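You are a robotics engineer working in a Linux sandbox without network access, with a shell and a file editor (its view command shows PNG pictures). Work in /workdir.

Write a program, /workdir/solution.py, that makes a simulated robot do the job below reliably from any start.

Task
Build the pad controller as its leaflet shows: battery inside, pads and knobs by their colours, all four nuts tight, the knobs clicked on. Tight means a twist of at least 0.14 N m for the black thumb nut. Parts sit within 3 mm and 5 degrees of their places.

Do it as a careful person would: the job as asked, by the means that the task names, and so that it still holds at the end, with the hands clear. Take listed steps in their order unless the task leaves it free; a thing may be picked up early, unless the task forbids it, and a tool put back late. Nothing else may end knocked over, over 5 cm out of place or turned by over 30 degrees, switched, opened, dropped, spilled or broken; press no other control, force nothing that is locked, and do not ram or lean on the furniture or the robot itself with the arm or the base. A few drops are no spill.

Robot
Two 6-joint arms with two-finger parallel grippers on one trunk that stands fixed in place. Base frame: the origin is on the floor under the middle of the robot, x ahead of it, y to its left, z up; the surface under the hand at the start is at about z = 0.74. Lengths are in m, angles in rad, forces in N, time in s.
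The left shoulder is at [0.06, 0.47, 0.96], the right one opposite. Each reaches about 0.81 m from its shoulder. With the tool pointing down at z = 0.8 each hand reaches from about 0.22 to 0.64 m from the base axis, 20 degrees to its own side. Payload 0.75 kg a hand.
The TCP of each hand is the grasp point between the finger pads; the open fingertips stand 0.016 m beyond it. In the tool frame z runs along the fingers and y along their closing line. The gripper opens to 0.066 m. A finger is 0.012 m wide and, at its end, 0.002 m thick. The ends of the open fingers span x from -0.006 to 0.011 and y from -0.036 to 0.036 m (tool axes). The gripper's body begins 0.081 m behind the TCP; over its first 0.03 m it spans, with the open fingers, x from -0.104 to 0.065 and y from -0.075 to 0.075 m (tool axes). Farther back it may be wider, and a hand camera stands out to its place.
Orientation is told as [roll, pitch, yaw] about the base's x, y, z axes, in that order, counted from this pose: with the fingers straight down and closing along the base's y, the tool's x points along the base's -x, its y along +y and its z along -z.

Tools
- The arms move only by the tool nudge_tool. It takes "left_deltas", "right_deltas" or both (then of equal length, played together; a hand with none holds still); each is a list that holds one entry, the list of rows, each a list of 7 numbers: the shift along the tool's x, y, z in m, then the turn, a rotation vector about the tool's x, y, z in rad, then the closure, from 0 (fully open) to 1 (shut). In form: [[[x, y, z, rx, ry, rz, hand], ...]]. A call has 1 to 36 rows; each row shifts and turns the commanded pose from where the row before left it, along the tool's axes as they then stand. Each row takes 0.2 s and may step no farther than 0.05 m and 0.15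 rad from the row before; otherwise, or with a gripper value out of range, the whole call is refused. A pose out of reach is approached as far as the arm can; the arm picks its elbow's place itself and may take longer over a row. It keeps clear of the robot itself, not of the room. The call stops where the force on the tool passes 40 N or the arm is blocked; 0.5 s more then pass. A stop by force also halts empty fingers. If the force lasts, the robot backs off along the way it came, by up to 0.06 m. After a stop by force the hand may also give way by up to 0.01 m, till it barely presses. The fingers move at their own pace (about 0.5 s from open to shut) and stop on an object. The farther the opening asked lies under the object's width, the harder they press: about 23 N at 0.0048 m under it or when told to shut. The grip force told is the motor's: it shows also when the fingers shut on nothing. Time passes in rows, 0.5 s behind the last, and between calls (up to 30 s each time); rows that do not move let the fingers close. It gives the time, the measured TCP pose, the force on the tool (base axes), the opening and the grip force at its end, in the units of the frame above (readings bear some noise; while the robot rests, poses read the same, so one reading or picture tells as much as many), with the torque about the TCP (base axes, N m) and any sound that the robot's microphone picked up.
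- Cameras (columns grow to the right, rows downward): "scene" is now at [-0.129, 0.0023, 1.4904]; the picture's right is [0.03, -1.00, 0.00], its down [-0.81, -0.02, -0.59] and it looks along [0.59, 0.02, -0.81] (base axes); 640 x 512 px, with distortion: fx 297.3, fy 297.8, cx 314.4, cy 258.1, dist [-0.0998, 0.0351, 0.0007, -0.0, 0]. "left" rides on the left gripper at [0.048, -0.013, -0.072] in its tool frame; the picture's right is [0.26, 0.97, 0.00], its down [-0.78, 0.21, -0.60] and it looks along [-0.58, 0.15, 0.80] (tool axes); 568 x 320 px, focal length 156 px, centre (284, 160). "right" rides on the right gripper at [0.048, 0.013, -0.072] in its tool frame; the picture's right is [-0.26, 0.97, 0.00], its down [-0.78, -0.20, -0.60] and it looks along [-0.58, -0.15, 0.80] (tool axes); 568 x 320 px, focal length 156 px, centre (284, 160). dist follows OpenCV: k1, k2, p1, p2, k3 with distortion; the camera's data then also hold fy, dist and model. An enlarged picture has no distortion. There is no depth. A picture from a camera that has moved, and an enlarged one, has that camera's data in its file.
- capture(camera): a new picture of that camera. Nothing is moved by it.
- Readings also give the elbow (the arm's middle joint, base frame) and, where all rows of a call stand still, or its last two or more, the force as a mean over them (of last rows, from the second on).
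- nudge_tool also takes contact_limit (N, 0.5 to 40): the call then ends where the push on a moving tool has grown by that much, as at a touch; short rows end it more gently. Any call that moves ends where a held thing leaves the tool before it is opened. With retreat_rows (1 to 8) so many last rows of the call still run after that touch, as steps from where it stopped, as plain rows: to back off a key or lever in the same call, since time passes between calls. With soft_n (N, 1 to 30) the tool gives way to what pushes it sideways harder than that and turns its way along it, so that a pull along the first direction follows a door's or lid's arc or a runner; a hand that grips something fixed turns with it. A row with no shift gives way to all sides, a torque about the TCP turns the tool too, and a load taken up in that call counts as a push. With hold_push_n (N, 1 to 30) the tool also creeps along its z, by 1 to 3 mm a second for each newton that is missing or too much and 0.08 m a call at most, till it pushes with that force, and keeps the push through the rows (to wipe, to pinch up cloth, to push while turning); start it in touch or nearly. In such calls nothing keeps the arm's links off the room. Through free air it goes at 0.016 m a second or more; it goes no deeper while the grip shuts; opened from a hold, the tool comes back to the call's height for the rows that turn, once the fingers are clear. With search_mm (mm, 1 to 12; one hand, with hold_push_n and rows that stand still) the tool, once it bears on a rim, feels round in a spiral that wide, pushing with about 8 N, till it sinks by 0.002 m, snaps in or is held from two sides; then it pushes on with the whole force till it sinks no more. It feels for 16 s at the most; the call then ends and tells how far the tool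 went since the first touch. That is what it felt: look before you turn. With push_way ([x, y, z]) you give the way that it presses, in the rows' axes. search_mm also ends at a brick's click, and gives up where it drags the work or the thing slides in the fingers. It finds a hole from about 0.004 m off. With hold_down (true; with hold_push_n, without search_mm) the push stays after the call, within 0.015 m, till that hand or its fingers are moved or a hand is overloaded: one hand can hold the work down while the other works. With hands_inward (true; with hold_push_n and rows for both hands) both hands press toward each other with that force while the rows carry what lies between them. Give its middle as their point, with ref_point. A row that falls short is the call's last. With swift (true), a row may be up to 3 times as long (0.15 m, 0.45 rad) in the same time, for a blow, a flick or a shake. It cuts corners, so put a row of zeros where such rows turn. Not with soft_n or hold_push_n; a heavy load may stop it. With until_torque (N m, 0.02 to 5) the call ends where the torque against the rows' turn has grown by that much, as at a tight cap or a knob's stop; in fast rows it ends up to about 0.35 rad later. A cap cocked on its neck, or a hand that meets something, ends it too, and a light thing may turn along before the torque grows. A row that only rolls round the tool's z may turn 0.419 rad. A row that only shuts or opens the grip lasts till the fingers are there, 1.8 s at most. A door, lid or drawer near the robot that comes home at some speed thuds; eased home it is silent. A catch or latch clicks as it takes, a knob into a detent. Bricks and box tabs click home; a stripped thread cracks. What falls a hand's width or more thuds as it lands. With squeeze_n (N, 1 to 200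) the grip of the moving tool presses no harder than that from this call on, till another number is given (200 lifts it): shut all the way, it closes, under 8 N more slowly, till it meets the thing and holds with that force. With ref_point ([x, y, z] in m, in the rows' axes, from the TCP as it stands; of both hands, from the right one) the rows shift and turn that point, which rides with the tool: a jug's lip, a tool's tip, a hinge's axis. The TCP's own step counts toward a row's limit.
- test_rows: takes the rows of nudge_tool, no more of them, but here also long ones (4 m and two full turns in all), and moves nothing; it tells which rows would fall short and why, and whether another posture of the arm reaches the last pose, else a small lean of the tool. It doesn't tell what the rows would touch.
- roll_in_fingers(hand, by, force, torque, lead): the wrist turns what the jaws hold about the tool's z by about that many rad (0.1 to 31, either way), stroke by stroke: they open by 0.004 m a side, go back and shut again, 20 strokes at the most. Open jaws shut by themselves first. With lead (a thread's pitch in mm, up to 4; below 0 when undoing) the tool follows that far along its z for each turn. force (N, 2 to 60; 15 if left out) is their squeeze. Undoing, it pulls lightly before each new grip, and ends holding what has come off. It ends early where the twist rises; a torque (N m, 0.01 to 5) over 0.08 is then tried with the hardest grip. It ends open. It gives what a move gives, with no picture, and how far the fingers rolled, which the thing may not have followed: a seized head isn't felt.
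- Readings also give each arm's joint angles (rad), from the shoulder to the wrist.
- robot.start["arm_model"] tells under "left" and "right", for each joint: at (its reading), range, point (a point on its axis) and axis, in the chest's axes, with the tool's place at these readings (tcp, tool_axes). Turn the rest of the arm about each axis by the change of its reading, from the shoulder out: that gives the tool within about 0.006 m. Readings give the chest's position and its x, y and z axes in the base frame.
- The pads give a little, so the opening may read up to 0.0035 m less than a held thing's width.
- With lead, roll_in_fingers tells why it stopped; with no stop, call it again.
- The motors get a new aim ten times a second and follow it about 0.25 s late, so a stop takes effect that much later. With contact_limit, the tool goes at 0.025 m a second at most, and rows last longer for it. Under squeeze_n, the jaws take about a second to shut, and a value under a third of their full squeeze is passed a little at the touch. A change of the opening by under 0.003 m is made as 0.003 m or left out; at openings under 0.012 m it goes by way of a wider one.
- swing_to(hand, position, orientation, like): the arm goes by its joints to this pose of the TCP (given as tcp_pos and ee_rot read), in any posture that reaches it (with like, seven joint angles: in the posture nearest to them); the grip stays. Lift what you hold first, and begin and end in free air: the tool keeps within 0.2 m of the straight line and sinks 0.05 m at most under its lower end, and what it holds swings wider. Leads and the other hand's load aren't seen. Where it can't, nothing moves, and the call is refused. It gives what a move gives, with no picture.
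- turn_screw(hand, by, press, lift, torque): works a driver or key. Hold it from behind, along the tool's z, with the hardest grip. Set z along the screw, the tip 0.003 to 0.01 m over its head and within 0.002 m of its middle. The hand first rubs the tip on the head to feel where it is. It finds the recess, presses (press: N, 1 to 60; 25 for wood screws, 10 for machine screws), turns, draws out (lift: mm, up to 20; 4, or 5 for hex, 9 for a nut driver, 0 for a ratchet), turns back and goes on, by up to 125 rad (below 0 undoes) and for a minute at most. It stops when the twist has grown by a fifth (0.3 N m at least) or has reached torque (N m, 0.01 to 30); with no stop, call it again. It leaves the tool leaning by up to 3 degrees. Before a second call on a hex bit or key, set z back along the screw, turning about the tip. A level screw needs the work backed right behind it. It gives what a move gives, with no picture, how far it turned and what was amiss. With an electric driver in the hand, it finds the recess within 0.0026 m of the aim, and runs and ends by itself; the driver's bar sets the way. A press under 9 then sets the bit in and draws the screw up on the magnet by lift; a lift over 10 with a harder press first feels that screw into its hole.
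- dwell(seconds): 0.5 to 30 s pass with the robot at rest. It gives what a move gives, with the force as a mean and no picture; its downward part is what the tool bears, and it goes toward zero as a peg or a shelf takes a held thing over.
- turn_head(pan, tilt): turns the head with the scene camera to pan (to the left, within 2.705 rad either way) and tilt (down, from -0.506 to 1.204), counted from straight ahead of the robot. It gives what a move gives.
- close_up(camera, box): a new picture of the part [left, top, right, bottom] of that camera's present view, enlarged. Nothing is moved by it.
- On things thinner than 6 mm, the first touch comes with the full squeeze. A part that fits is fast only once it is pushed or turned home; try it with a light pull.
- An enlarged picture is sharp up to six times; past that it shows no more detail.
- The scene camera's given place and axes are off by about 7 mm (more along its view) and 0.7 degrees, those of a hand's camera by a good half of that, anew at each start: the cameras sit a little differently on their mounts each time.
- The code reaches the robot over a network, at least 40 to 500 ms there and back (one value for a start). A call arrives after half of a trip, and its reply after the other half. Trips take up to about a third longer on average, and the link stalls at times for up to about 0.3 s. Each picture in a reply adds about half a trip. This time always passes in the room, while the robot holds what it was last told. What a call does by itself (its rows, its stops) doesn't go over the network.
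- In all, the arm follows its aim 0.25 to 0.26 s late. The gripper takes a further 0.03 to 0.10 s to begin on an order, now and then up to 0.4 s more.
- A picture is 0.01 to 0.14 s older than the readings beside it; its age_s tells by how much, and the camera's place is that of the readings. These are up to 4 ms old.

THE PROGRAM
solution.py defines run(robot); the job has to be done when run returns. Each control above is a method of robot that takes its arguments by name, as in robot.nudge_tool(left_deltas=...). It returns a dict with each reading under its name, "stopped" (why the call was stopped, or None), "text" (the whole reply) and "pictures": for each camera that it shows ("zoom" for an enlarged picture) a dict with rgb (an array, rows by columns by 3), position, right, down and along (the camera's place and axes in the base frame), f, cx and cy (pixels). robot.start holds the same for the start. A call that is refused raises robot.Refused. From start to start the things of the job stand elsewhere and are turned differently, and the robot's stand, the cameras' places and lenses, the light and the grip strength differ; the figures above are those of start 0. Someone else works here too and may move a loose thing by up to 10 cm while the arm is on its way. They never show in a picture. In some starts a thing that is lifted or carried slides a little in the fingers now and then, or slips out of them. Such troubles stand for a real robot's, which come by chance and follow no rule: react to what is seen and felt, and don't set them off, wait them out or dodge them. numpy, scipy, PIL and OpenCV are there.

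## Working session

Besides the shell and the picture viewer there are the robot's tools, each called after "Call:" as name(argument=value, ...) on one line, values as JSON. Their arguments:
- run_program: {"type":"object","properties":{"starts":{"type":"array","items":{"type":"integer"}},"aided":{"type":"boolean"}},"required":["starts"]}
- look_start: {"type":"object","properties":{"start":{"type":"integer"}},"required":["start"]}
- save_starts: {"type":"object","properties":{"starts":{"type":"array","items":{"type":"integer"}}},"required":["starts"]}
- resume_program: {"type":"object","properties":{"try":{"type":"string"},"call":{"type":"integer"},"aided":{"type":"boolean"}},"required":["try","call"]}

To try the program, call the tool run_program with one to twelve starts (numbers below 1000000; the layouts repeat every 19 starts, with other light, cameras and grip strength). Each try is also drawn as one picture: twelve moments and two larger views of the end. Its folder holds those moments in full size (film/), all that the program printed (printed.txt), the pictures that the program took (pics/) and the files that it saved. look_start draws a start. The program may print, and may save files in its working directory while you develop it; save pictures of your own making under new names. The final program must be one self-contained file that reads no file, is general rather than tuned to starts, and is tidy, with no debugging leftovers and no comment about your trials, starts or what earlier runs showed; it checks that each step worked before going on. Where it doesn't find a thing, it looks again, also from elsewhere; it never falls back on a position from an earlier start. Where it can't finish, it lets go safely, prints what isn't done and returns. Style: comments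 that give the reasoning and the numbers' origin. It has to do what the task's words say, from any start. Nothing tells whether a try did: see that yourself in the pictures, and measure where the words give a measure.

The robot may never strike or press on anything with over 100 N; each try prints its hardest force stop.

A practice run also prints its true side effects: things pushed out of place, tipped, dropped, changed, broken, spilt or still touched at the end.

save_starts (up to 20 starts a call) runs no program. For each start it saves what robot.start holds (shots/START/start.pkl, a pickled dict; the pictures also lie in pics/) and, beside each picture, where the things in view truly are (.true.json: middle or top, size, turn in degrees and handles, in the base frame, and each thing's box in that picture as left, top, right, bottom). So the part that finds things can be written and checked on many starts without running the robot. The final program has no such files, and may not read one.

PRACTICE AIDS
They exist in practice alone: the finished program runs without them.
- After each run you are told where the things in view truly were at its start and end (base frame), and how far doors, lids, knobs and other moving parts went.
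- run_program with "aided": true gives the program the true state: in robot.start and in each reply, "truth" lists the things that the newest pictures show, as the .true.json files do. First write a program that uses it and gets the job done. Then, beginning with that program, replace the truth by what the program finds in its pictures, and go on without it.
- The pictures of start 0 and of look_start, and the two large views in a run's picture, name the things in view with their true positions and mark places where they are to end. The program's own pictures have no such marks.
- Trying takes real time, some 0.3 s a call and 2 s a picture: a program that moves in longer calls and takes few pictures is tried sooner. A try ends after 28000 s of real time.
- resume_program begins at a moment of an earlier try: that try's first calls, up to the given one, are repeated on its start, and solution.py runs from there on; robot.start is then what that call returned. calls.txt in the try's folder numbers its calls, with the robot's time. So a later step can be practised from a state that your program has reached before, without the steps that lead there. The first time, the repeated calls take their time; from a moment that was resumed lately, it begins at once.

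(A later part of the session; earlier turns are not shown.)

```bash
cd /workdir; cat dev/src/40_fit* dev/src/50_finding*
```

```text
# ---------------------------------------------------------------------------------------------
# Finding a shape's pose in a picture by laying its edges on the picture's edges.
# ---------------------------------------------------------------------------------------------

class Camera:
    def __init__(self, robot, name, reply):
        self.robot, self.name = robot, name
        data = reply['pictures'][name]
        self.f, self.centre = data['f'], np.array([data['cx'], data['cy']])
        self.size = np.array(np.shape(data['rgb'])[1::-1])
        self.barrel = data.get('dist', (0, 0))[:2]
        left, _, right = np.linalg.svd(np.array([data['right'], data['down'], data['along']]).T)
        self.start_pose = pose(left @ right, data['position'])

    def view(self, at, points):
        """An enlarged picture that frames the points, from the camera at the pose `at`."""
        spots = apply(inverse(at), points)
        flat = spots[:, :2] / np.maximum(spots[:, 2:], 0.01)
        square = np.minimum(dot(flat, flat), 2)[:, None]
        pixels = self.f * flat * (1 + self.barrel[0] * square + self.barrel[1] * square ** 2) + self.centre
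        low, high = np.clip([pixels.min(0), pixels.max(0)], 0, self.size)
        half = self.size * np.clip(((high - low) / self.size).max(), 1 / 6, 0.95) / 2
        middle = np.clip((low + high) / 2, half, self.size - half)
        box = np.concatenate([middle - half, middle + half]).round(2)
        return View(self.robot.close_up(camera=self.name, box=box.tolist())['pictures']['zoom'], at)


class View:
    """An enlarged picture, which is a plain pinhole picture, and its camera's pose."""

    def __init__(self, picture, at):
        self.rgb = np.asarray(picture['rgb'], np.float32)
        self.f = picture['f']
        self.centre = np.array([picture['cx'], picture['cy']]) - 0.5  # to pixel indices
        self.size = np.array(self.rgb.shape[1::-1])
        self.at = at

    def project(self, points):
        spots = apply(inverse(self.at), points)
        return self.f * spots[..., :2] / np.maximum(spots[..., 2:], 1e-3) + self.centre

    def contains(self, pixels, border=3):
        return ((pixels > border) & (pixels < self.size - 1 - border)).all(-1)

    def sample(self, pixels, image=None):
        return cv2.remap(self.rgb if image is None else image, pixels.astype(np.float32), None,
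                         cv2.INTER_LINEAR, borderMode=cv2.BORDER_REPLICATE)


class Outline:
    """The edge samples of a shape that a view should show, at most `most` of them.

    `covers` lists (shape, pose, margin) of other things that may be in the way.
    """

    def __init__(self, view, shape, at, covers=(), most=400):
        eye = (inverse(at) @ view.at)[:3, 3]
        e = shape.edges
        sight = unit(eye - e[:, :3])
        front, other = dot(e[:, 6:9], sight), dot(e[:, 9:12], sight)
        printed = e[:, 18] == PRINTED
        rim = np.where(printed, front > 0.15, (front > 0) != (other > 0))
        fold = (e[:, 18] == SHARP) & (front > 0.1) & (other > 0.1) & (e[:, 20] > 0)
        keep = np.flatnonzero((rim | fold) & view.contains(view.project(apply(at, e[:, :3]))))
        stride = 1 + len(keep) // (4 * most)
        keep = keep[::stride]
        e, sight, rim, printed, front = e[keep], sight[keep], rim[keep], printed[keep], front[keep]
        bulge = unit(e[:, 9:12] + e[:, 6:9] * ~printed[:, None])
        outward = unit(cross(e[:, 3:6], sight))
        outward *= np.sign(dot(outward, np.where(rim[:, None], bulge, e[:, 9:12] - e[:, 6:9])))[:, None]
        # The light comes from above: a level face is brighter than a wall, the more so on black plastic.
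        step = (e[:, 12:15] - e[:, 15:18]) * rim[:, None]
        step[:, 0] += (e[:, 8] > 0.9) * (front > 0) * ~printed * np.where(rim & (e[:, 12] > 3.7), 0.1, 0.6)
        step[:, 0] *= 0.6
        points = e[:, :3] + e[:, 19:20] * np.where(rim[:, None], outward, bulge)
        # An edge seen nearly end-on has no direction in the picture.
        seen = ~shape.hides(points, eye, -0.25 * MM) & (np.abs(dot(e[:, 3:6], sight)) < 0.97)
        for cover, cover_at, margin in covers:
            to_cover = inverse(cover_at)
            seen[seen] = ~cover.hides(apply(to_cover @ at, points[seen]), (to_cover @ view.at)[:3, 3], margin)
        pick = np.flatnonzero(seen)
        self.length = len(pick) * stride * shape.spacing * MM
        if len(pick) > most:
            pick = pick[np.linspace(0, len(pick) - 1, most).astype(int)]
        e, rim, points, outward, step = e[pick], rim[pick], points[pick], outward[pick], step[pick]
        self.count = len(pick)
        self.pixels = view.project(apply(at, points))
        at = inverse(view.at) @ at
        spots = apply(at, points)
        self.normals = unit((outward @ at[:3, :3].T)[:, :2])
        slope = (at[None, :2, :3] - (spots[:, :2] / spots[:, 2:])[:, :, None] * at[2, :3])
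        slope *= (view.f / spots[:, 2])[:, None, None]
        self.flow = np.concatenate([slope, cross(points[:, None], slope)], 2)  # pixels per twist
        self.scale = view.f / np.median(spots[:, 2]) if self.count else 1.0  # pixels per metre
        self.weights = np.where(rim, 1.0, e[:, 20])
        self.signed = norm(step) > 0.3
        self.step = unit(step).astype(np.float32)
        self.tinted = (norm(e[:, 13:15]) > 0.3) & (e[:, 18] != PRINTED)
        self.hue = unit(e[:, 13:15]).astype(np.float32)

    def rate(self, inside, outside, which=slice(None)):
        """0 to 1: how well two tones pass for the two sides of each edge sample."""
        step = (inside - outside) * np.float32([0.6, 1, 1])
        size = dot(step, step)
        agree = np.clip(1.5 * dot(step, self.step[which]) / np.sqrt(size + 1e-6), 0, 1)
        # 0.05 in tone is about twice the grain of the cameras.
        score = size / (size + 0.05 ** 2) * np.where(self.signed[which], 0.25 + 0.75 * agree, 0.8)
        tint = inside[..., 1:]
        hued = np.clip(5 * (dot(tint, self.hue[which]) / np.sqrt(dot(tint, tint) + 0.02) - 0.65), 0.1, 1)
        return score * np.where(self.tinted[which], hued, 1)

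    def rate_shifts(self, view, twists, step):
        """The mean rating after each of many small twists, judged at a grain of `step` pixels."""
        shifts = (twists @ self.flow.reshape(-1, 6).T).reshape(len(twists), -1, 2).astype(np.float32)
        shrink = max(1.0, step / 2)
        small = cv2.resize(view.rgb, None, fx=1 / shrink, fy=1 / shrink, interpolation=cv2.INTER_AREA)
        tones = tone(cv2.GaussianBlur(small, (0, 0), 0.6))
        sides = [view.sample((self.pixels + side * step * self.normals + 0.5) / shrink - 0.5 + shifts / shrink,
                             tones) for side in (-0.7, 0.7)]
        contrast = norm(sides[0] - sides[1])
        return (self.rate(*sides) * contrast / (contrast + 0.25)) @ self.weights / self.weights.sum()

    def candidates(self, view, reach):
        """The picture's edges within `reach` pixels across each sample: (sample, offset, rating)."""
        steps = np.arange(-reach - 2, reach + 3)
        line = self.pixels[:, None] + steps[None, :, None] * self.normals[:, None]
        along = self.normals[:, None, ::-1] * [1, -1]
        profile = sum(view.sample(line + k * along) for k in (-1.5, 0, 1.5)) / 3
        rise = norm(profile[:, 2:] - profile[:, :-2])
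        before, here, after = rise[:, :-2], rise[:, 1:-1], rise[:, 2:]
        i, k = np.nonzero((here >= before) & (here > after) & (here > 2.5))
        before, here, after = before[i, k], here[i, k], after[i, k]
        offsets = steps[k + 2] + 0.5 * (before - after) / (before - 2 * here + after)
        return i, offsets, self.rate(tone(profile[i, k]), tone(profile[i, k + 4]), i)


class Fit:
    """A pose with the information (inverse covariance) that the picture gave about it."""

    def __init__(self, at, information=np.zeros((6, 6)), support=0.0, length=0.0, tempered=None):
        self.at = at
        self.information = information
        self.support = support  # the share of the expected edges that were found
        self.length = length  # how much edge was in view
        self.tempered = at if tempered is None else tempered  # nearer the guess where edges tell little

    @property
    def merit(self):
        """For choosing between shapes: an edge that is found counts for one, a missing one against it."""
        return (self.support - 0.6) * np.sqrt(self.length)


def search(view, shape, at, covariance, covers, budget):
    """Rate a grid of poses over 2.5 standard deviations; give its peaks, with its step in pixels."""
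    outline = Outline(view, shape, at, covers, 110)
    if outline.count < 8:
        return
    root = np.linalg.cholesky(covariance + 1e-14 * np.eye(6))
    flow = outline.flow.reshape(-1, 6) @ root
    variances, axes = np.linalg.eigh(flow.T @ flow / outline.count)
    pixels = np.sqrt(np.maximum(variances, 1e-9))
    step = 2.0
    while np.prod(2 * np.round(2.5 * pixels / step) + 1) > 2 * budget:
        step *= 1.12
    ranges = [np.arange(-n, n + 1) * step / p for n, p in zip(np.round(2.5 * pixels / step), pixels)]
    grid = np.stack(np.meshgrid(*ranges), -1).reshape(-1, 6)
    grid = grid[np.argsort(norm(grid))[:budget]]
    twists = grid @ axes.T @ root.T
    scores = outline.rate_shifts(view, twists, step) * (1 - 0.012 * dot(grid, grid))
    while scores.max() >= 0:
        best = scores.argmax()
        yield moved(at, twists[best]), step
        scores[norm((grid - grid[best]) * pixels) < 1.5 * step] = -1


def fit(view, shape, guess, covariance, covers=(), budget=1500, tries=4):
    """The shape's pose, near a guess that has the given covariance."""
    best = Fit(guess)
    for at, step in itertools.islice(search(view, shape, guess, covariance, covers, budget), tries):
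        found = refine(view, shape, at, step, guess, covariance, covers)
        if found.support > best.support + 0.03:
            best = found
        if best.support > 0.9:
            break
    return best


def refine(view, shape, at, step, guess, covariance, covers):
    prior = np.linalg.inv(covariance + 1e-14 * np.eye(6))
    width = max(step, 2.0)
    for attempt in range(7):
        outline = Outline(view, shape, at, covers)
        if outline.count < 8:
            return Fit(guess)
        i, offsets, ratings = outline.candidates(view, int(1.5 * width + 2))
        slope = np.einsum('ni,nij->nj', outline.normals, outline.flow)[i]
        pull = prior @ twist_between(at, guess)
        twist = np.zeros(6)
        # Each sample shares its vote among the edges near it, within a narrowing window.
        for sigma in np.geomspace(width, max(0.6, width / 3), 5):
            miss = offsets - slope @ twist
            votes = ratings ** 2 * np.exp(-0.5 * (miss / sigma) ** 2)
            shares = votes / (np.bincount(i, votes, outline.count)[i] + 0.15) * outline.weights[i]
            information = slope.T @ (slope * shares[:, None]) / sigma ** 2
            twist = np.linalg.solve(information + prior, slope.T @ (shares * offsets) / sigma ** 2 + pull)
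        at = moved(at, twist)
        if width < 2 and np.abs(slope @ twist).max(initial=0) < 0.5:
            break
        width = max(1.2, width / 2)
    found = np.zeros(outline.count)
    close = np.abs(offsets - slope @ twist) < max(1.2, 0.3 * MM * outline.scale)
    np.maximum.at(found, i[close], np.minimum(1, 1.5 * ratings[close]))
    # Whole stretches of edge, some 25 mm each, err together: by 0.3 pixels and by 0.1 mm in the model.
    trust = outline.length / 0.025 / outline.count * sigma ** 2 / (0.3 ** 2 + (0.1 * MM * outline.scale) ** 2)
    trust = min(trust, 1)
    back = np.linalg.solve(trust * information + prior, (1 - trust) * prior @ twist_between(at, guess))
    return Fit(at, information, np.average(found, weights=outline.weights), outline.length * outline.weights.mean(),
               moved(at, back))


class Estimate:
    """A Kalman filter for the small errors that decide where a camera truly is.

    `camera` is a function from these errors to the camera's pose.
    """

    def __init__(self, deviations):
        self.value = np.zeros(len(deviations))
        self.covariance = np.diag(np.square(deviations))

    def slopes(self, camera, at):
        seen = inverse(camera(self.value)) @ at
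        return np.array([twist_between(at, camera(self.value + step) @ seen)
                         for step in 1e-5 * np.eye(len(self.value))]).T / 1e-5

    def doubt(self, camera, at):
        """How far from its true pose `at` a thing may seem to be."""
        slopes = self.slopes(camera, at)
        return slopes @ self.covariance @ slopes.T

    def learn(self, camera, at, found, noise):
        """Take in that a thing, which is at `at` but for `noise`, was seen as `found`."""
        slopes = self.slopes(camera, at)
        # Neighbouring edge samples err together, so they count for a fifth only.
        total = self.doubt(camera, at) + noise + np.linalg.inv(0.2 * found.information + np.eye(6))
        miss = twist_between(at, found.at)
        if miss @ np.linalg.solve(total, miss) > 40:  # a wrong fit, or the thing has been moved
            return False
        gain = self.covariance @ slopes.T @ np.linalg.inv(total)
        self.value = self.value - gain @ miss
        self.covariance = self.covariance - gain @ total @ gain.T
        return True


# ---------------------------------------------------------------------------------------------
# Finding parts anywhere on the bench. Pictures are flattened into a plan seen from above; colour
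# proposes places there, and the edge fit has the last word.
# ---------------------------------------------------------------------------------------------

CELL = 1.5 * MM
PLAN_CORNER, PLAN_SIZE = np.array([0.15, -0.63]), np.array([498, 840])  # all that the arms can reach
PLAN_POINTS = np.moveaxis(np.indices(PLAN_SIZE, np.float32), 0, -1) * np.float32(CELL) + np.float32(PLAN_CORNER)


def cells(points):
    index = np.rint((np.asarray(points)[..., :2] - PLAN_CORNER) / CELL).astype(int)
    index = np.clip(index, 0, PLAN_SIZE - 1)
    return index[..., 0], index[..., 1]


def paint(plan, points, value):
    """Fill the points' convex hull."""
    corners = np.rint(16 * (points[:, :2] - PLAN_CORNER) / CELL)[:, ::-1].astype(np.int32)
    cv2.fillConvexPoly(plan, cv2.convexHull(corners), float(value), shift=4)
    return plan


def relief(parts, floor):
    heights = np.zeros(PLAN_SIZE, np.float32) + np.float32(floor)
    solids = [apply(part.at, corners) for part in parts for corners in part.shape.solids]
    for corners in sorted(solids, key=lambda corners: corners[:, 2].max()):
        paint(heights, corners, corners[:, 2].max())
    return heights


def within_reach(points):
    """Beyond the arms' reach stand the leaflets, whose pictures of parts would pass for parts."""
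    return np.min([norm(points[..., :2] - at[:2]) for at in SHOULDERS.values()], 0) < 0.76


def disc(radius):
    reach = int(radius / CELL)
    return np.uint8(np.hypot(*np.mgrid[-reach:reach + 1, -reach:reach + 1]) <= radius / CELL)


def ramp(value, zero, one):
    return np.clip((value - zero) / (one - zero), 0, 1)


def hue_match(tones, colour, width):
    """0 to 1: how far tones have a colour's hue, to within `width` degrees; glare may pale it."""
    tint = tone(COLOURS[colour])[1:]
    strength = norm(tones[..., 1:]) + 1e-6
    cosine = tones[..., 1:] @ unit(tint) / strength
    return np.float32(ramp(cosine, np.cos(1.5 * width * DEG), np.cos(0.7 * width * DEG))
                      * ramp(strength / norm(tint), 0.2, 0.45))


class Part:
    def __init__(self, kind, at, support=1.0):
        self.kind, self.shape, self.at, self.support = kind, kind.shape, at, support
        self.origin = at  # where it last lay outside the case
        self.lost = False

    @property
    def middle(self):
        return apply(self.at, self.kind.middle)

    @property
    def corners(self):
        return apply(self.at, self.kind.corners)


class Plan:
    """Views from one camera pose, flattened onto the bench."""

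    def __init__(self, views):
        self.views, self.eye = views, views[0].at[:3, 3]
        rgb = np.zeros((*PLAN_SIZE, 3), np.float32)
        self.seen = np.zeros(PLAN_SIZE, bool)
        for view in views:
            pixels = view.project(np.insert(PLAN_POINTS, 2, TABLE, -1))
            inside, flat = view.contains(pixels, 1), view.sample(pixels)
            both = inside & self.seen
            gain = rgb[both].mean() / flat[both].mean() if both.sum() > 100 else 1
            rgb[inside] = gain * flat[inside]
            self.seen |= inside
        rgb[~self.seen] = np.median(rgb[self.seen][::50], 0)
        self.tones = tone(cv2.GaussianBlur(rgb, (0, 0), 0.7))
        # The bench is the commonest grey in the middle; its tint is the camera's colour cast.
        middle = (np.abs(PLAN_POINTS - [0.5, 0]) < [0.16, 0.4]).all(-1)
        self.tones -= np.median(self.tones[middle & (norm(self.tones[..., 1:]) < 0.3)][::20], 0)
        self.tones[..., 1:] += tone(COLOURS['grey'])[1:]
        self.neutral = ramp(norm(self.tones[..., 1:]), 0.35, 0.22)

    def lifted(self, point, z):
        """A point at the level z that lies on the same ray as the given one."""
        return self.eye + (point - self.eye) * (z - self.eye[2]) / (point[..., 2:] - self.eye[2])

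    def view_of(self, point):
        return min(self.views, key=lambda view: np.abs(view.project(point) / view.size - 0.5).max())

    def blot(self, parts, margin=0.0):
        """The cells that these parts hide."""
        blot = np.zeros(PLAN_SIZE, np.uint8)
        for part in parts:
            for corners in part.kind.shape.solids if part.kind is BOARD else [part.kind.corners]:
                paint(blot, self.lifted(apply(part.at, corners), TABLE), 1)
        return cv2.dilate(blot, disc(margin)) > 0

    def large_guesses(self, kind, z):
        """Likely poses of a large part whose underside is near z, by matching a rough top view."""
        def coarse(plan):
            return cv2.resize(np.float32(plan), None, fx=1 / 3, fy=1 / 3, interpolation=cv2.INTER_AREA)

        light, marks_z, bonus = self.tones[..., 0], z, 0
        if kind is CASE:
            # Seen at a slant its outline is nearly square; its four bright studs tell its turn.
            specks = cv2.morphologyEx(light, cv2.MORPH_TOPHAT, disc(7 * MM)) * self.neutral
            match = coarse(cv2.dilate(ramp(specks, 0.2, 0.9), disc(3 * MM)))
            bonus = cv2.blur(coarse(ramp(light, -0.1, -0.5) * self.neutral), (27, 27))
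            marks_z += (WALL_TOP + STUD_TOP) / 2 * MM
        elif kind is BOARD:
            # Glare can leave only a hint of its green, but the gold frames of its switches still show.
            frames = ramp(cv2.morphologyEx(self.tones[..., 2], cv2.MORPH_TOPHAT, disc(6 * MM)), 0.1, 0.25)
            match = coarse(ramp(self.tones[..., 1], -0.05, -0.13) - cv2.dilate(frames, disc(1.5 * MM)))
        else:
            match = coarse(ramp(light, 0.25, 0.55) * self.neutral)
        scale = 3 * CELL * (self.eye[2] - marks_z) / (self.eye[2] - TABLE)
        grid = np.moveaxis(np.mgrid[-36:37, -36:37], 0, -1) * scale
        yaws, scores = np.linspace(0, np.pi if kind is CASE else 2 * np.pi, 60, endpoint=False), []
        for yaw in yaws:
            local = grid @ rot_z(yaw)[:2, :2] / MM
            if kind is CASE:
                inside, outside = (norm(local[:, :, None] - STUDS) < 6).any(-1), np.zeros(1)
            else:
                beyond = (np.abs(local) - kind.size[:2] / 2 / MM).max(-1)
                windows = (np.abs(local[:, :, None] - SWITCHES).max(-1) < 14).any(-1)
                inside, outside = (beyond < 0) & ~windows, (np.abs(beyond - 8) < 6) | windows
            template = np.float32(inside / inside.sum() - outside / max(outside.sum(), 1))
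            scores.append(cv2.filter2D(match, -1, template, borderType=cv2.BORDER_CONSTANT))
        best, turn = np.max(scores, 0) + bonus, np.argmax(scores, 0)
        for _ in range(3):
            i, j = np.unravel_index(best.argmax(), best.shape)
            best[max(i - 4, 0):i + 5, max(j - 4, 0):j + 5] = 0
            x, y, _ = self.lifted(np.append(PLAN_POINTS[3 * i + 1, 3 * j + 1], TABLE), marks_z)
            for more in (0,) if kind is CASE else (0, np.pi):
                yield upright(x, y, z, yaws[turn[i, j]] + more)

    def gold_end_first(self, case_at):
        """The empty case is nearly the same both ways round; the gold in its bay tells which it is."""
        def gold(at):
            line = np.linspace([-17, 0, FLOOR_TOP], [-17, 0, FLOOR_TOP + 17], 12) * MM
            return hue_match(self.tones[cells(self.lifted(apply(at, line), TABLE))], 'gold', 25).sum()
        return max((case_at, case_at @ upright(0, 0, 0, np.pi)), key=gold)

    def spots(self, colour, ignored):
        """Bench points round which a patch of this colour, as big as a small part, stands out."""
        if colour == 'black':
            around = cv2.medianBlur(np.uint8(np.clip(128 + 60 * self.tones[..., 0], 0, 255)), 41)
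            match = ramp(self.tones[..., 0] - (around - np.float32(128)) / 60, -0.1, -0.6) * self.neutral
        else:
            match = hue_match(self.tones, colour, 12)
        match = np.float32(match * ~ignored)
        score = cv2.GaussianBlur(match, (0, 0), 4) - 0.8 * cv2.blur(match, (45, 45))
        peaks = np.argwhere((score == cv2.dilate(score, np.ones((11, 11)))) & (score > 0.25))
        for i, j in peaks[np.argsort(-score[tuple(peaks.T)])][:24]:
            window = np.s_[max(i - 24, 0):i + 25, max(j - 24, 0):j + 25]
            labels = cv2.connectedComponents(np.uint8(cv2.blur(match[window], (3, 3)) > 0.4))[1]
            own = (labels == labels[min(i, 24), min(j, 24)]) & (labels > 0)
            spot = PLAN_POINTS[i, j]
            # On a long or evenly coloured patch the peak wanders; its centre of area doesn't.
            if colour != 'black' and 0 < own.sum() * CELL ** 2 < (46 * MM) ** 2:
                spot = PLAN_POINTS[window][own].mean(0)
            yield np.append(spot, TABLE)

    def try_small(self, kind, spot, covers):
        view = self.view_of(spot)
        x, y, _ = self.lifted(spot, TABLE + kind.middle[2])
        yaws = {12: [0], 4: [0, 45], 1: range(0, 360, 60)}[kind.turns]
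        turn = 0 if kind.round else 12
        guesses = [upright(x, y, TABLE, yaw * DEG) @ pose(at=(-5.5 * MM * (kind is BATTERY), 0, 0)) for yaw in yaws]
        if kind.colour == 'black':  # under glare only its near side looks black
            guesses.append(pose(at=8 * MM * unit((spot - self.eye) * [1, 1, 0])) @ guesses[0])
        best = max((fit(view, kind.shape, guess, spread([2.5, 2.5, 0.2], [0.2, 0.2, turn]), covers, 500, 1)
                    for guess in guesses), key=lambda found: found.support)
        return Part(kind, best.at, best.support)

    def small_parts(self, kinds, large_parts):
        ignored = self.blot(large_parts, 2 * MM) | ~self.seen | ~within_reach(PLAN_POINTS)
        covers = [(part.kind.shape, part.at, MM) for part in large_parts]
        spots = {colour: list(self.spots(colour, ignored)) for colour in {kind.colour for kind in kinds}}
        tried = [self.try_small(kind, spot, covers) for kind in set(kinds) for spot in spots[kind.colour]]
        found = []
        for part in sorted(tried, key=lambda part: -part.support):
            if part.support > 0.72 and all(norm(part.middle - other.middle) > 13 * MM for other in found):
                found.append(part)
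        return found

    def bare(self, parts):
        """The cells of the kit's own bench that are seen to be empty."""
        soft = cv2.GaussianBlur(self.tones, (0, 0), 0.8)
        edges = norm(cv2.morphologyEx(soft, cv2.MORPH_GRADIENT, np.ones((3, 3)))) > 0.17
        grey = (norm(self.tones[..., 1:] - tone(COLOURS['grey'])[1:]) < 0.15) & (self.tones[..., 0] > -0.6)
        # Opening the area stops it from leaking through a gap in an edge.
        even = cv2.morphologyEx(np.uint8(grey & self.seen & ~edges & ~self.blot(parts)), cv2.MORPH_OPEN, disc(4 * MM))
        labels = cv2.connectedComponents(even, connectivity=4)[1]
        beside = labels[self.blot(parts, 20 * MM)]
        return labels == np.bincount(beside[beside > 0], minlength=2)[1:].argmax() + 1
```

```bash
cd /workdir; cat dev/src/60_arm* dev/src/70_bench*
```

```text
# ---------------------------------------------------------------------------------------------
# An arm: where its tool truly is, how to get it somewhere despite soft joints, and its camera.
# ---------------------------------------------------------------------------------------------

# Links and joint ranges as robot.start['arm_model'] gives them; the upper arm is cranked.
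UPPER_ARM, FOREARM, HAND, CRANK = 0.30585, 0.3, 0.1998, 0.19595
# The ranges are narrowed to leave room for corrections; a straight elbow could make none.
LOWEST = np.array([-1.9, -1.2, CRANK + 0.3, -1.4, 0.45, -2.85])
HIGHEST = np.array([1.9, 1.15, 2.8, 1.4, 2.1, 2.85])
STIFFNESS = np.array([200, 450, 400, 150, 110, 30])  # N m per rad, from pressing on the bench
DOWNWARD = np.diag([-1.0, 1, -1])
WIDEST = 0.066
TIP = np.array([4, 0, 16]) * MM  # the middle of the fingers' ends, which lies off the roll axis


class Trouble(Exception):
    """A step didn't go as planned. The job lets go, looks again and plans anew."""


def finger_shape(gap):
    """The fingers' last 40 mm, measured on the hand camera's pictures."""
    shape = Shape(0.8)
    for side in (-1, 1):
        shape.prism(rectangle(32.3, 15.6, 0.6, side * (gap / 2 / MM + 11.7)), -24, 16, 'black',
                    rectangle(10, 1.7, 4, side * (gap / 2 / MM + 0.8)), show='top side', crease=0.8)
    return shape


def hand_shape(gap):
    """The fingers at their full length, for what they hide."""
    shape = Shape()
    for side in (-1, 1):
        shape.prism(rectangle(52, 30, -2, side * (gap / 2 / MM + 21)), -59, 16,
                    top=rectangle(10, 1.7, 4, side * (gap / 2 / MM + 0.8)))
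    return shape


class Arm:
    def __init__(self, robot, side):
        self.robot, self.side = robot, side
        self.shoulder, self.sign = SHOULDERS[side], 1 if side == 'right' else -1
        self.camera = Camera(robot, side, robot.start)
        # Joint zeros, bending at shoulder and elbow, the arm's base as the head sees it, camera mount.
        self.errors = Estimate(np.concatenate([
            np.array([0.9, 0.7, 0.7, 2, 2, 2, 0.4, 0.4]) * DEG, np.sqrt(np.diag(spread([12, 12, 5], 0.15))),
            np.sqrt(np.diag(spread([3.5, 3.5, 7], 0.4)))]))
        self.closure = 0.0
        self.snaps = 0  # how many were heard
        self.read(robot.start)
        self.mount = inverse(self.forward(self.joints)) @ self.camera.start_pose
        self.aim = self.joints  # where the joints would be if nothing were in the way
        self.lean = np.zeros(6)  # -1 to 1: against which side of its friction each joint is driven
        self.command = self.command_for(self.aim)

    def read(self, reply):
        roll, pitch, yaw = reply[f'{self.side}_ee_rot']
        told = pose(rot_z(yaw) @ rot_y(pitch) @ rot_x(roll) @ DOWNWARD, reply[f'{self.side}_tcp_pos'])
        self.joints = self.backward(told)  # finer than the joint readings themselves
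        self.gap = reply[f'{self.side}_finger_gap']
        self.force = np.array(reply[f'{self.side}_contact_force'])
        self.torque = np.array(reply[f'{self.side}_torque'])
        self.snaps += 'snap' in str(reply.get('heard'))
        return reply

    def forward(self, q):
        waist = rot_z(self.sign * q[0])
        forearm = waist @ rot_y(q[1] + q[2])
        hand = forearm @ rot_z(self.sign * q[3]) @ rot_y(q[4]) @ rot_z(self.sign * q[5])
        return pose(hand, self.shoulder + UPPER_ARM * (waist @ rot_y(q[1] + CRANK))[:, 2]
                    + FOREARM * forearm[:, 2] + HAND * hand[:, 2])

    def backward(self, tools):
        """The elbow-up joints for any array of tool poses; out of reach, the elbow is all but straight."""
        along = tools[..., :3, 2]
        wrist = tools[..., :3, 3] - HAND * along - self.shoulder
        outward = unit(wrist * [1, 1, 0])
        cosine = (dot(wrist, wrist) - UPPER_ARM ** 2 - FOREARM ** 2) / (2 * UPPER_ARM * FOREARM)
        bend = np.arccos(np.clip(cosine, -1, 0.995))
        lift = (np.arctan2(dot(wrist, outward), wrist[..., 2])
                - np.arctan2(FOREARM * np.sin(bend), UPPER_ARM + FOREARM * np.cos(bend)))
        forearm = outward * np.sin(lift + bend)[..., None] + UP * np.cos(lift + bend)[..., None]
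        sideways = cross(UP, outward)
        return np.stack([
            self.sign * np.arctan2(outward[..., 1], outward[..., 0]), lift - CRANK, bend + CRANK,
            self.sign * np.arctan2(dot(along, sideways), dot(along, cross(sideways, forearm))),
            np.arccos(np.clip(dot(along, forearm), -1, 1)),
            self.sign * np.arctan2(dot(tools[..., :3, 1], forearm), -dot(tools[..., :3, 0], forearm))], -1)

    def misreading(self, q, errors):
        return errors[:6] + self.load(q) * [0, errors[6], errors[7], 0, 0, 0]

    @staticmethod
    def load(q):
        """The arm's own weight on shoulder and elbow, as shares of that at full stretch."""
        load = np.zeros_like(q)
        load[..., 2] = np.sin(q[..., 1] + q[..., 2])
        load[..., 1] = 0.52 * np.sin(q[..., 1] + CRANK) + 0.48 * load[..., 2]
        return load

    def base(self, errors):
        return moved(pose(at=self.shoulder), errors[8:14]) @ pose(at=-self.shoulder)

    def tool_at(self, q, errors=None):
        errors = self.errors.value if errors is None else errors
        return self.base(errors) @ self.forward(q + self.misreading(q, errors))

    def joints_for(self, tools):
        """The joint readings at which the tool truly has these poses."""
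        q = self.backward(inverse(self.base(self.errors.value)) @ tools)
        return q - self.misreading(q - self.misreading(q, self.errors.value), self.errors.value)

    def room(self, tools):
        """How far (rad) the joints stay inside their ranges; below zero a pose is out of reach."""
        q = self.joints_for(tools)
        return np.minimum(q - LOWEST, HIGHEST - q).min(-1)

    @property
    def tool(self):
        return self.tool_at(self.joints)

    @property
    def rolled(self):
        return self.sign * self.aim[5]

    def eye_in_hand(self, errors):
        return moved(self.mount, errors[14:])

    def eye(self, errors):
        return self.tool_at(self.joints, errors) @ self.eye_in_hand(errors)

    def view(self, points):
        return self.camera.view(self.eye(self.errors.value), points)

    @property
    def cover(self):
        return hand_shape(self.gap), self.tool, 0.7 * MM

    def command_for(self, q):
        """The pose to ask for so that the joints come to rest at q.

        Each joint sags under the arm's weight and trails by its friction; both were measured by
        driving the joints to and fro.
        """
        load = self.load(q)
        sag = load * [0, 0.025, 0.0077, 0, 0, 0]
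        friction = np.abs(load) * [0, 0.018, 0.0075, 0, 0, 0] + [0.0027, 0, 0, 0.0025, 0.0033, 0.0023]
        return self.forward(q - sag + self.lean * friction)

    def follow(self, path, learn=1.0):
        """Go through a list of joint readings, one each 0.2 s.

        The share `learn` of what the joints then fall short of is added to later moves. In touch
        with something that must be none, since it would only press harder.
        """
        rows = []
        for q in path:
            # A joint that isn't to move is left in the middle of its friction, where it stays put.
            self.lean, self.aim = np.clip(0.7 * self.lean + (q - self.aim) / 0.0008, -1, 1), q
            rows += self.rows_to_aim()
        self.send(rows)
        self.aim = self.aim + learn * (self.joints - self.aim)
        self.command = self.command_for(self.aim)

    def rows_to_aim(self):
        last, self.command = self.command, self.command_for(self.aim)
        whole = twist_between(last, self.command)
        pieces = 1 + int(max(norm(whole[:3]) / 0.049, norm(whole[3:]) / 0.149))  # a row's limits
        stops = [moved(last, whole * k / pieces) for k in range(pieces + 1)]
        return [twist_between(a, b).tolist() for a, b in zip(stops, stops[1:])]

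    def send(self, rows):
        for first in range(0, len(rows), 36):
            deltas = [[[*row, self.closure] for row in rows[first:first + 36]]]
            reply = self.read(self.robot.nudge_tool(**{f'{self.side}_deltas': deltas}))
            if reply['stopped']:  # the robot then takes the measured pose for its command
                self.aim, self.lean, self.command = self.joints, np.zeros(6), self.forward(self.joints)
                raise Trouble(f"the {self.side} arm {reply['stopped'].split(';')[0]}")

    def relax(self):
        """Stop pressing, and stay here."""
        self.aim, self.lean = self.joints, np.zeros(6)
        self.send(self.rows_to_aim())

    def roll(self, angle):
        """Turn the last joint alone, which may go faster than the others."""
        count = 1 + int(abs(angle) / 0.415)
        self.aim = self.aim + [0, 0, 0, 0, 0, self.sign * angle]
        self.command = self.command @ upright(0, 0, 0, angle)
        self.send([[0, 0, 0, 0, 0, float(angle) / count]] * count)

    def push(self, force):
        """Aim so far past where the joints are that their springs press straight down with this force."""
        rise = np.array([self.forward(self.joints + step)[2, 3] for step in 1e-5 * np.eye(6)])
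        torques = -force * (rise - self.forward(self.joints)[2, 3]) / 1e-5
        self.follow(np.linspace(self.aim, self.joints + torques / STIFFNESS, 4)[1:], learn=0)

    def line(self, a, b, speed=0.15):
        """Joints along a straight line between two tool poses, setting off and arriving gently."""
        qa, qb = self.joints_for(a), self.joints_for(b)
        count = 1 + int(max(norm(b[:3, 3] - a[:3, 3]) / (0.2 * speed), np.abs(qb - qa)[3:].max() / 0.1))
        share = np.arange(1, count + 1)[:, None] / count
        share = (share + share * share * (3 - 2 * share)) / 2
        tools = a + share[:, None] * (b - a)
        tools[:, :3, 2] = unit(tools[:, :3, 2])
        path = self.joints_for(tools)
        path[:, 5:] = qa[5] + share * (qb[5] - qa[5])  # the roll can't pass its stop
        return list(path)

    def move(self, *goals, speed=0.15, learn=1.0):
        stops = [self.tool_at(self.aim), *goals]
        self.follow([q for a, b in zip(stops, goals) for q in self.line(a, b, speed)], learn)

    def settle(self, goal, tolerance, points=(TIP,), least=1):
        """Go to a pose and correct until the tool's `points` are there; height matters less.

        Each move lands some 0.7 mm off by chance, so the corrections are averaged.
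        """
        for count in range(1, 8):
            self.move(goal, speed=0.06, learn=max(1 / count, 0.35) if least > 1 or count > 1 else 0.7)
            miss = norm((apply(self.tool, points) - apply(goal, points)) * [1, 1, 0.3]).max()
            if miss < tolerance and count >= least:
                break
        return miss

    def open_to(self, gap):
        """Takes effect with the next move."""
        self.closure = float(np.clip(1 - gap / WIDEST, 0, 1))

    def fingers_to(self, gap):
        self.open_to(gap)
        self.send([[0] * 6])

    def learn_fingers(self):
        """Find where the camera sits from where it sees the fingers.

        Their glossy inner faces can pass for background, so two openings have to agree.
        """
        noise, fits = spread(0.1, 0.4), []
        doubt = self.errors.doubt(self.eye_in_hand, pose()) + 4 * noise
        for gap in (0.055, 0.03, 0.042):
            self.fingers_to(gap)
            view = self.camera.view(self.eye_in_hand(self.errors.value), level(rectangle(0.04, gap + 0.045), TIP[2]))
            found = fit(view, finger_shape(self.gap), pose(), doubt, budget=20000, tries=12)
            if found.support > 0.8:
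                for other in fits:
                    if norm(apply(found.at, TIP) - apply(other.at, TIP)) < 0.9 * MM:
                        return all(self.errors.learn(self.eye_in_hand, pose(), one, noise) for one in (other, found))
                fits.append(found)
        return False

    def learn_joints(self, shape, at):
        """Find how the joints misread from how the camera sees a thing that the head has located."""
        view = self.view(apply(self.tool, WIDE_FRAME))
        noise = spread(0.6, 0.15)
        doubt = self.errors.doubt(self.eye, at) + 9 * noise
        found = fit(view, shape, at, doubt, [self.cover], 8000)
        for share in (0.25, 0.06):
            if found.support < 0.8:
                found = fit(view, shape, found.at, share * doubt, [self.cover], 8000)
        return found.support > 0.6 and self.errors.learn(self.eye, at, found, noise)


WIDE_FRAME = np.array([[50, -100, 20], [50, 100, 20], [-60, 0, 16]]) * MM  # all but the fingers' roots


# ---------------------------------------------------------------------------------------------
# What is where, as the head camera sees it. The head stays still, so its frame is the world's.
# ---------------------------------------------------------------------------------------------

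class Slot:
    """A part's place in the case, with heights (mm) of its underside.

    It sits at `z`, first meets something at `entry` and is taken down by hand to `let_go`, or to
    no more than `enough` over that.
    """

    def __init__(self, kind, spot, z, entry, let_go, enough):
        self.kind, self.enough = kind, enough * MM
        self.entry, self.let_go = (entry - z) * MM, (let_go - z) * MM
        self.at = pose(at=np.array([*spot, z]) * MM)
        self.filled = None  # the pose in the case of the part that was seen to sit here
        self.done = False  # a nut has also to be tight, and a knob to have clicked


def leaflet():
    """Pads slide down their domes alone. The plate drops the last bit: the pads leave the fingers no room."""
    return ([Slot(BATTERY, (0, 0), FLOOR_TOP, BAY_TOP, FLOOR_TOP, 1.3),
             Slot(BOARD, (0, 0), POST_TOP, STUD_TOP, POST_TOP, 3)]
            + [Slot(PADS[colour], spot, BOARD_TOP, BOARD_TOP + 6, BOARD_TOP, 3)
               for colour, spot in zip(PAD_COLOURS, SWITCHES)]
            + [Slot(PLATE, (0, 0), WALL_TOP, STUD_TOP, STUD_TOP - 6, 2.5)]
            + [Slot(NUT, spot, PLATE_TOP, STUD_TOP, STUD_TOP - 6, 2) for spot in STUDS]
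            + [Slot(KNOBS[colour], spot, PLATE_TOP + 0.5, SHAFT_TOP, SHAFT_TOP - 7.5, 3.5)
               for colour, spot in zip(KNOB_COLOURS, SHAFTS)])


class Bench:
    def __init__(self, robot):
        robot.turn_head(pan=0, tilt=0.88)  # puts the kit in the middle of the picture
        self.head = Camera(robot, 'scene', robot.capture(camera='scene'))
        self.errors = Estimate(np.sqrt(np.diag(spread([6, 6, 12], 0.6))))
        self.slots = leaflet()
        self.case, self.loose = Part(CASE, upright(2, 0, TABLE)), []  # nowhere, till it is seen
        self.case.lost = True
        self.ground = self.clutter = np.zeros(PLAN_SIZE, bool)

    def eye(self, errors):
        return moved(self.head.start_pose, errors)

    def view(self, points, margin=0.0):
        return self.head.view(self.eye(self.errors.value), framed(points, margin))

    @property
    def parts(self):
        return [self.case, *self.loose]

    @property
    def to_do(self):
        return [slot for slot in self.slots if not slot.done]

    @property
    def layers(self):
        """The case and what is in it, as (kind, pose in the case)."""
        return [(CASE, pose())] + [(slot.kind, slot.filled) for slot in self.slots if slot.filled is not None]

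    @property
    def small_parts(self):
        mounted = [Part(kind, self.case.at @ at) for kind, at in self.layers]
        return [part for part in self.loose + mounted if not part.kind.large]

    def missing(self):
        """The kinds of the parts that are neither in the case nor known to lie anywhere."""
        wanted = collections.Counter(slot.kind for slot in self.slots if slot.filled is None)
        return list(wanted - collections.Counter(part.kind.proper for part in self.loose))

    def fill(self, slot, at):
        """Note that a part sits at this pose in the case, or with None that it doesn't.

        The parts have some play, so the case goes by the edges of its topmost large part alone.
        """
        slot.filled, slot.done = at, False
        top = [kind for kind, _ in self.layers if kind.large][-1]
        self.case.shape = Shape(top.shape.spacing)
        for kind, where in self.layers:
            self.case.shape.add(kind.shape, where, kind is top)

    def find_large(self, plan, kind, places=()):
        """Look at the given places, then wherever the plan shows something like the part."""
        shape, (top, offset) = kind.shape, (kind, pose())
        if kind is CASE:
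            shape, (top, offset) = self.case.shape, [layer for layer in self.layers if layer[0].large][-1]
        guesses = plan.large_guesses(top, TABLE + offset[2, 3] if kind is CASE else STAND_TOP)
        for guess in itertools.chain(places, (guess @ inverse(offset) for guess in guesses)):
            tilt = 0.3 if kind is CASE else 6
            ray = np.append(unit(apply(inverse(guess), plan.eye)), np.zeros(3))
            doubt = (self.errors.doubt(self.eye, guess) + spread([3, 3, 0.5], [tilt, tilt, 3])
                     + np.outer(ray, ray) * (0.002 if kind is CASE else 0.02) ** 2)
            view = self.view(apply(guess, kind.corners), 0.012)
            at = fit(view, shape, guess, doubt, budget=5000).at
            found = fit(view, shape, plan.gold_end_first(at) if top is CASE else at, spread(1.5, 0.7))
            if found.support > 0.62:
                return found
        return None

    def level_head(self, plan):
        """The case and the plate on its stand lie level at known heights: that sets the camera right."""
        for kind, z in ((CASE, TABLE), (PLATE, STAND_TOP)):
            found = self.find_large(plan, kind)
            if found:
                self.errors.learn(self.eye, upright(*found.at[:2, 3], z, yaw_of(found.at)), found,
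                                  spread([100, 100, 0.3], [0.05, 0.05, 30]))
        for view in plan.views:
            view.at = self.eye(self.errors.value)
        return Plan(plan.views)

    def survey(self):
        plan = Plan([self.view(level(rectangle(0.64, 0.42, 0.52, y), TABLE)) for y in (0.36, -0.36, 0)])
        first = not self.ground.any()
        if first:
            plan = self.level_head(plan)
        before, self.loose = [part for part in self.loose if not part.lost], []
        for kind in (kind for kind in self.missing() if kind.large):
            found = self.find_large(plan, kind, [part.at for part in before if part.kind is kind])
            if found:
                self.loose.append(Part(kind, found.at))
        if self.case.lost or not any(map(self.is_on_case, self.loose)):
            found = self.find_large(plan, CASE, [self.case.at] if self.case.at[0, 3] < 1 else [])
            self.case.lost = not found
            if not found:
                self.loose = before
                return
            self.case.at = found.at
        for part in plan.small_parts([kind for kind in self.missing() if not kind.large], self.parts):
            stayed = any(old.kind is part.kind and norm(old.middle - part.middle) < 6 * MM for old in before)
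            if not first and not stayed and part.kind in self.missing():  # it may have fallen any way up
                part = self.identify(self.view([part.middle], 0.025), self.covers(), part.kind, part.middle) or part
            self.note(part)
        for part in before:  # what is hidden from the head is taken to be where it was last seen
            self.note(part)
        self.map_ground(plan)
        self.inspect()

    def note(self, part):
        if part.kind.proper in self.missing() and self.is_new(part):
            self.loose.append(part)

    def is_new(self, part):
        return all(norm(part.middle - other.middle) > 12 * MM for other in self.small_parts)

    def is_on_case(self, part):
        beyond = np.abs(apply(inverse(self.case.at), part.middle)[:2]) - CASE.size[:2] / 2
        return beyond.max() < part.kind.size[1] / 2 - 7 * MM

    def covers(self):
        return [(part.shape, part.at, MM) for part in self.parts]

    def inspect(self):
        """A part that the head misses in the case counts as loose there, so that a hand will have a look."""
        slots = [slot for slot in self.slots if slot.filled is not None and not slot.kind.large]
        view = self.view(self.case.corners) if slots else None
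        for slot in slots:
            home = self.case.at @ slot.filled
            covers = [(kind.shape, self.case.at @ at, MM) for kind, at in self.layers if at is not slot.filled]
            covers += self.covers()[1:]
            if (Outline(view, slot.kind.shape, home, covers).length > 0.03
                    and fit(view, slot.kind.shape, home, spread(0.8, [0.5, 0.5, 2]), covers).support < 0.55):
                self.fill(slot, None)
                self.note(Part(slot.kind, home))

    def map_ground(self, plan):
        """Sort the bench into ground, which is free but for the kit's parts, and other people's things."""
        bare = plan.bare(self.parts)
        top = paint(np.zeros(PLAN_SIZE, np.uint8), PLAN_POINTS[bare], 1) > 0
        sheets = [part for part in self.loose if part.kind.large]
        standing = [part for part in self.parts if part not in sheets]
        ground = np.uint8(bare | plan.blot(standing, 7 * MM))
        self.ground = top & (cv2.morphologyEx(ground, cv2.MORPH_CLOSE, disc(5 * MM)) > 0)
        self.clutter = top & ~self.ground & ~plan.blot(sheets, 4 * MM)

    def heights(self, without, margin):
        """The plan of how high things reach, widened by a margin."""
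        floor = TABLE + 0.02 * self.clutter  # stands and piano keys are no higher
        return cv2.dilate(relief([part for part in self.parts if part is not without], floor), disc(margin))

    def likely_spots(self, view, covers, colour):
        """Where a view shows this colour, a small part's half height over the bench or the case."""
        heights = cv2.morphologyEx(relief([self.case], TABLE), cv2.MORPH_OPEN, disc(4 * MM))  # nothing stays on a pin
        spots = np.dstack([PLAN_POINTS, cv2.dilate(heights, disc(4 * MM)) + 8 * MM])[::3, ::3].reshape(-1, 3)
        eye = view.at[:3, 3]
        spots = spots[view.contains(view.project(spots)) & within_reach(spots)]
        for shape, at, _ in covers:
            spots = spots[~shape.hides(apply(inverse(at), spots), apply(inverse(at), eye))]
        if not len(spots):
            return
        rings = level(np.vstack([circle(9)[::3] * size for size in (0.6, 1.3, 2.2, 5)]), 0) * MM
        tones = tone(view.sample(view.project(spots[:, None] + rings)))
        greyest = np.argsort(norm(tones[:, 0, 1:]))[:1 + len(spots) // 2]
        tones -= np.median(tones[greyest, 0], 0)
        dark = ramp(tones[..., 0], 0, -0.5) * ramp(norm(tones[..., 1:]), 0.35, 0.22)
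        match = (dark if colour == 'black' else hue_match(tones, colour, 16)).reshape(-1, 4, 8).mean(2)
        score = (match[:, 1] > 0.3) * (1 + match @ [0.3, 0.4, 0.3, -0.7])
        known = [part.middle for part in self.small_parts if part.kind.colour == colour]
        for _ in range(60):
            for point in known:
                score[norm(cross(spots - eye, unit(point - eye))) < 13 * MM] = 0
            if not score.any():
                return
            known = [spots[score.argmax()]]
            yield known[0]

    def identify(self, view, covers, kind, spot):
        """The small part that a view shows at a spot, lying any way up and on anything, or None."""
        rough = spot[2] > TABLE + 10 * MM
        tilt, tried, turned = 0.2 + 8 * rough, [], 0.0
        floor = spot[2] - 8 * MM if rough else TABLE
        for shift in (4, 1.5):  # the second round starts all shapes from the first one's best match
            for lying in [kind] + [other for other in TOPPLED if other.proper is kind]:
                doubt = spread([shift, shift, 0.2 + 3 * rough], [tilt, tilt, 8 * (not lying.round)])
                for yaw in np.arange(0, 360 / lying.turns, 30) * DEG:
                    guess = upright(*spot[:2], floor, turned + yaw)
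                    tried.append((fit(view, lying.shape, guess, doubt, covers, 2000, min(lying.turns, 4)), lying))
            found, lying = max(tried, key=lambda pair: pair[0].merit)
            part = Part(lying, found.tempered, found.support)
            spot, turned = part.middle, yaw_of(part.at)
            if found.support < 0.62:
                return None
        return part if found.support > 0.76 and found.length > 0.042 and self.is_new(part) else None
```

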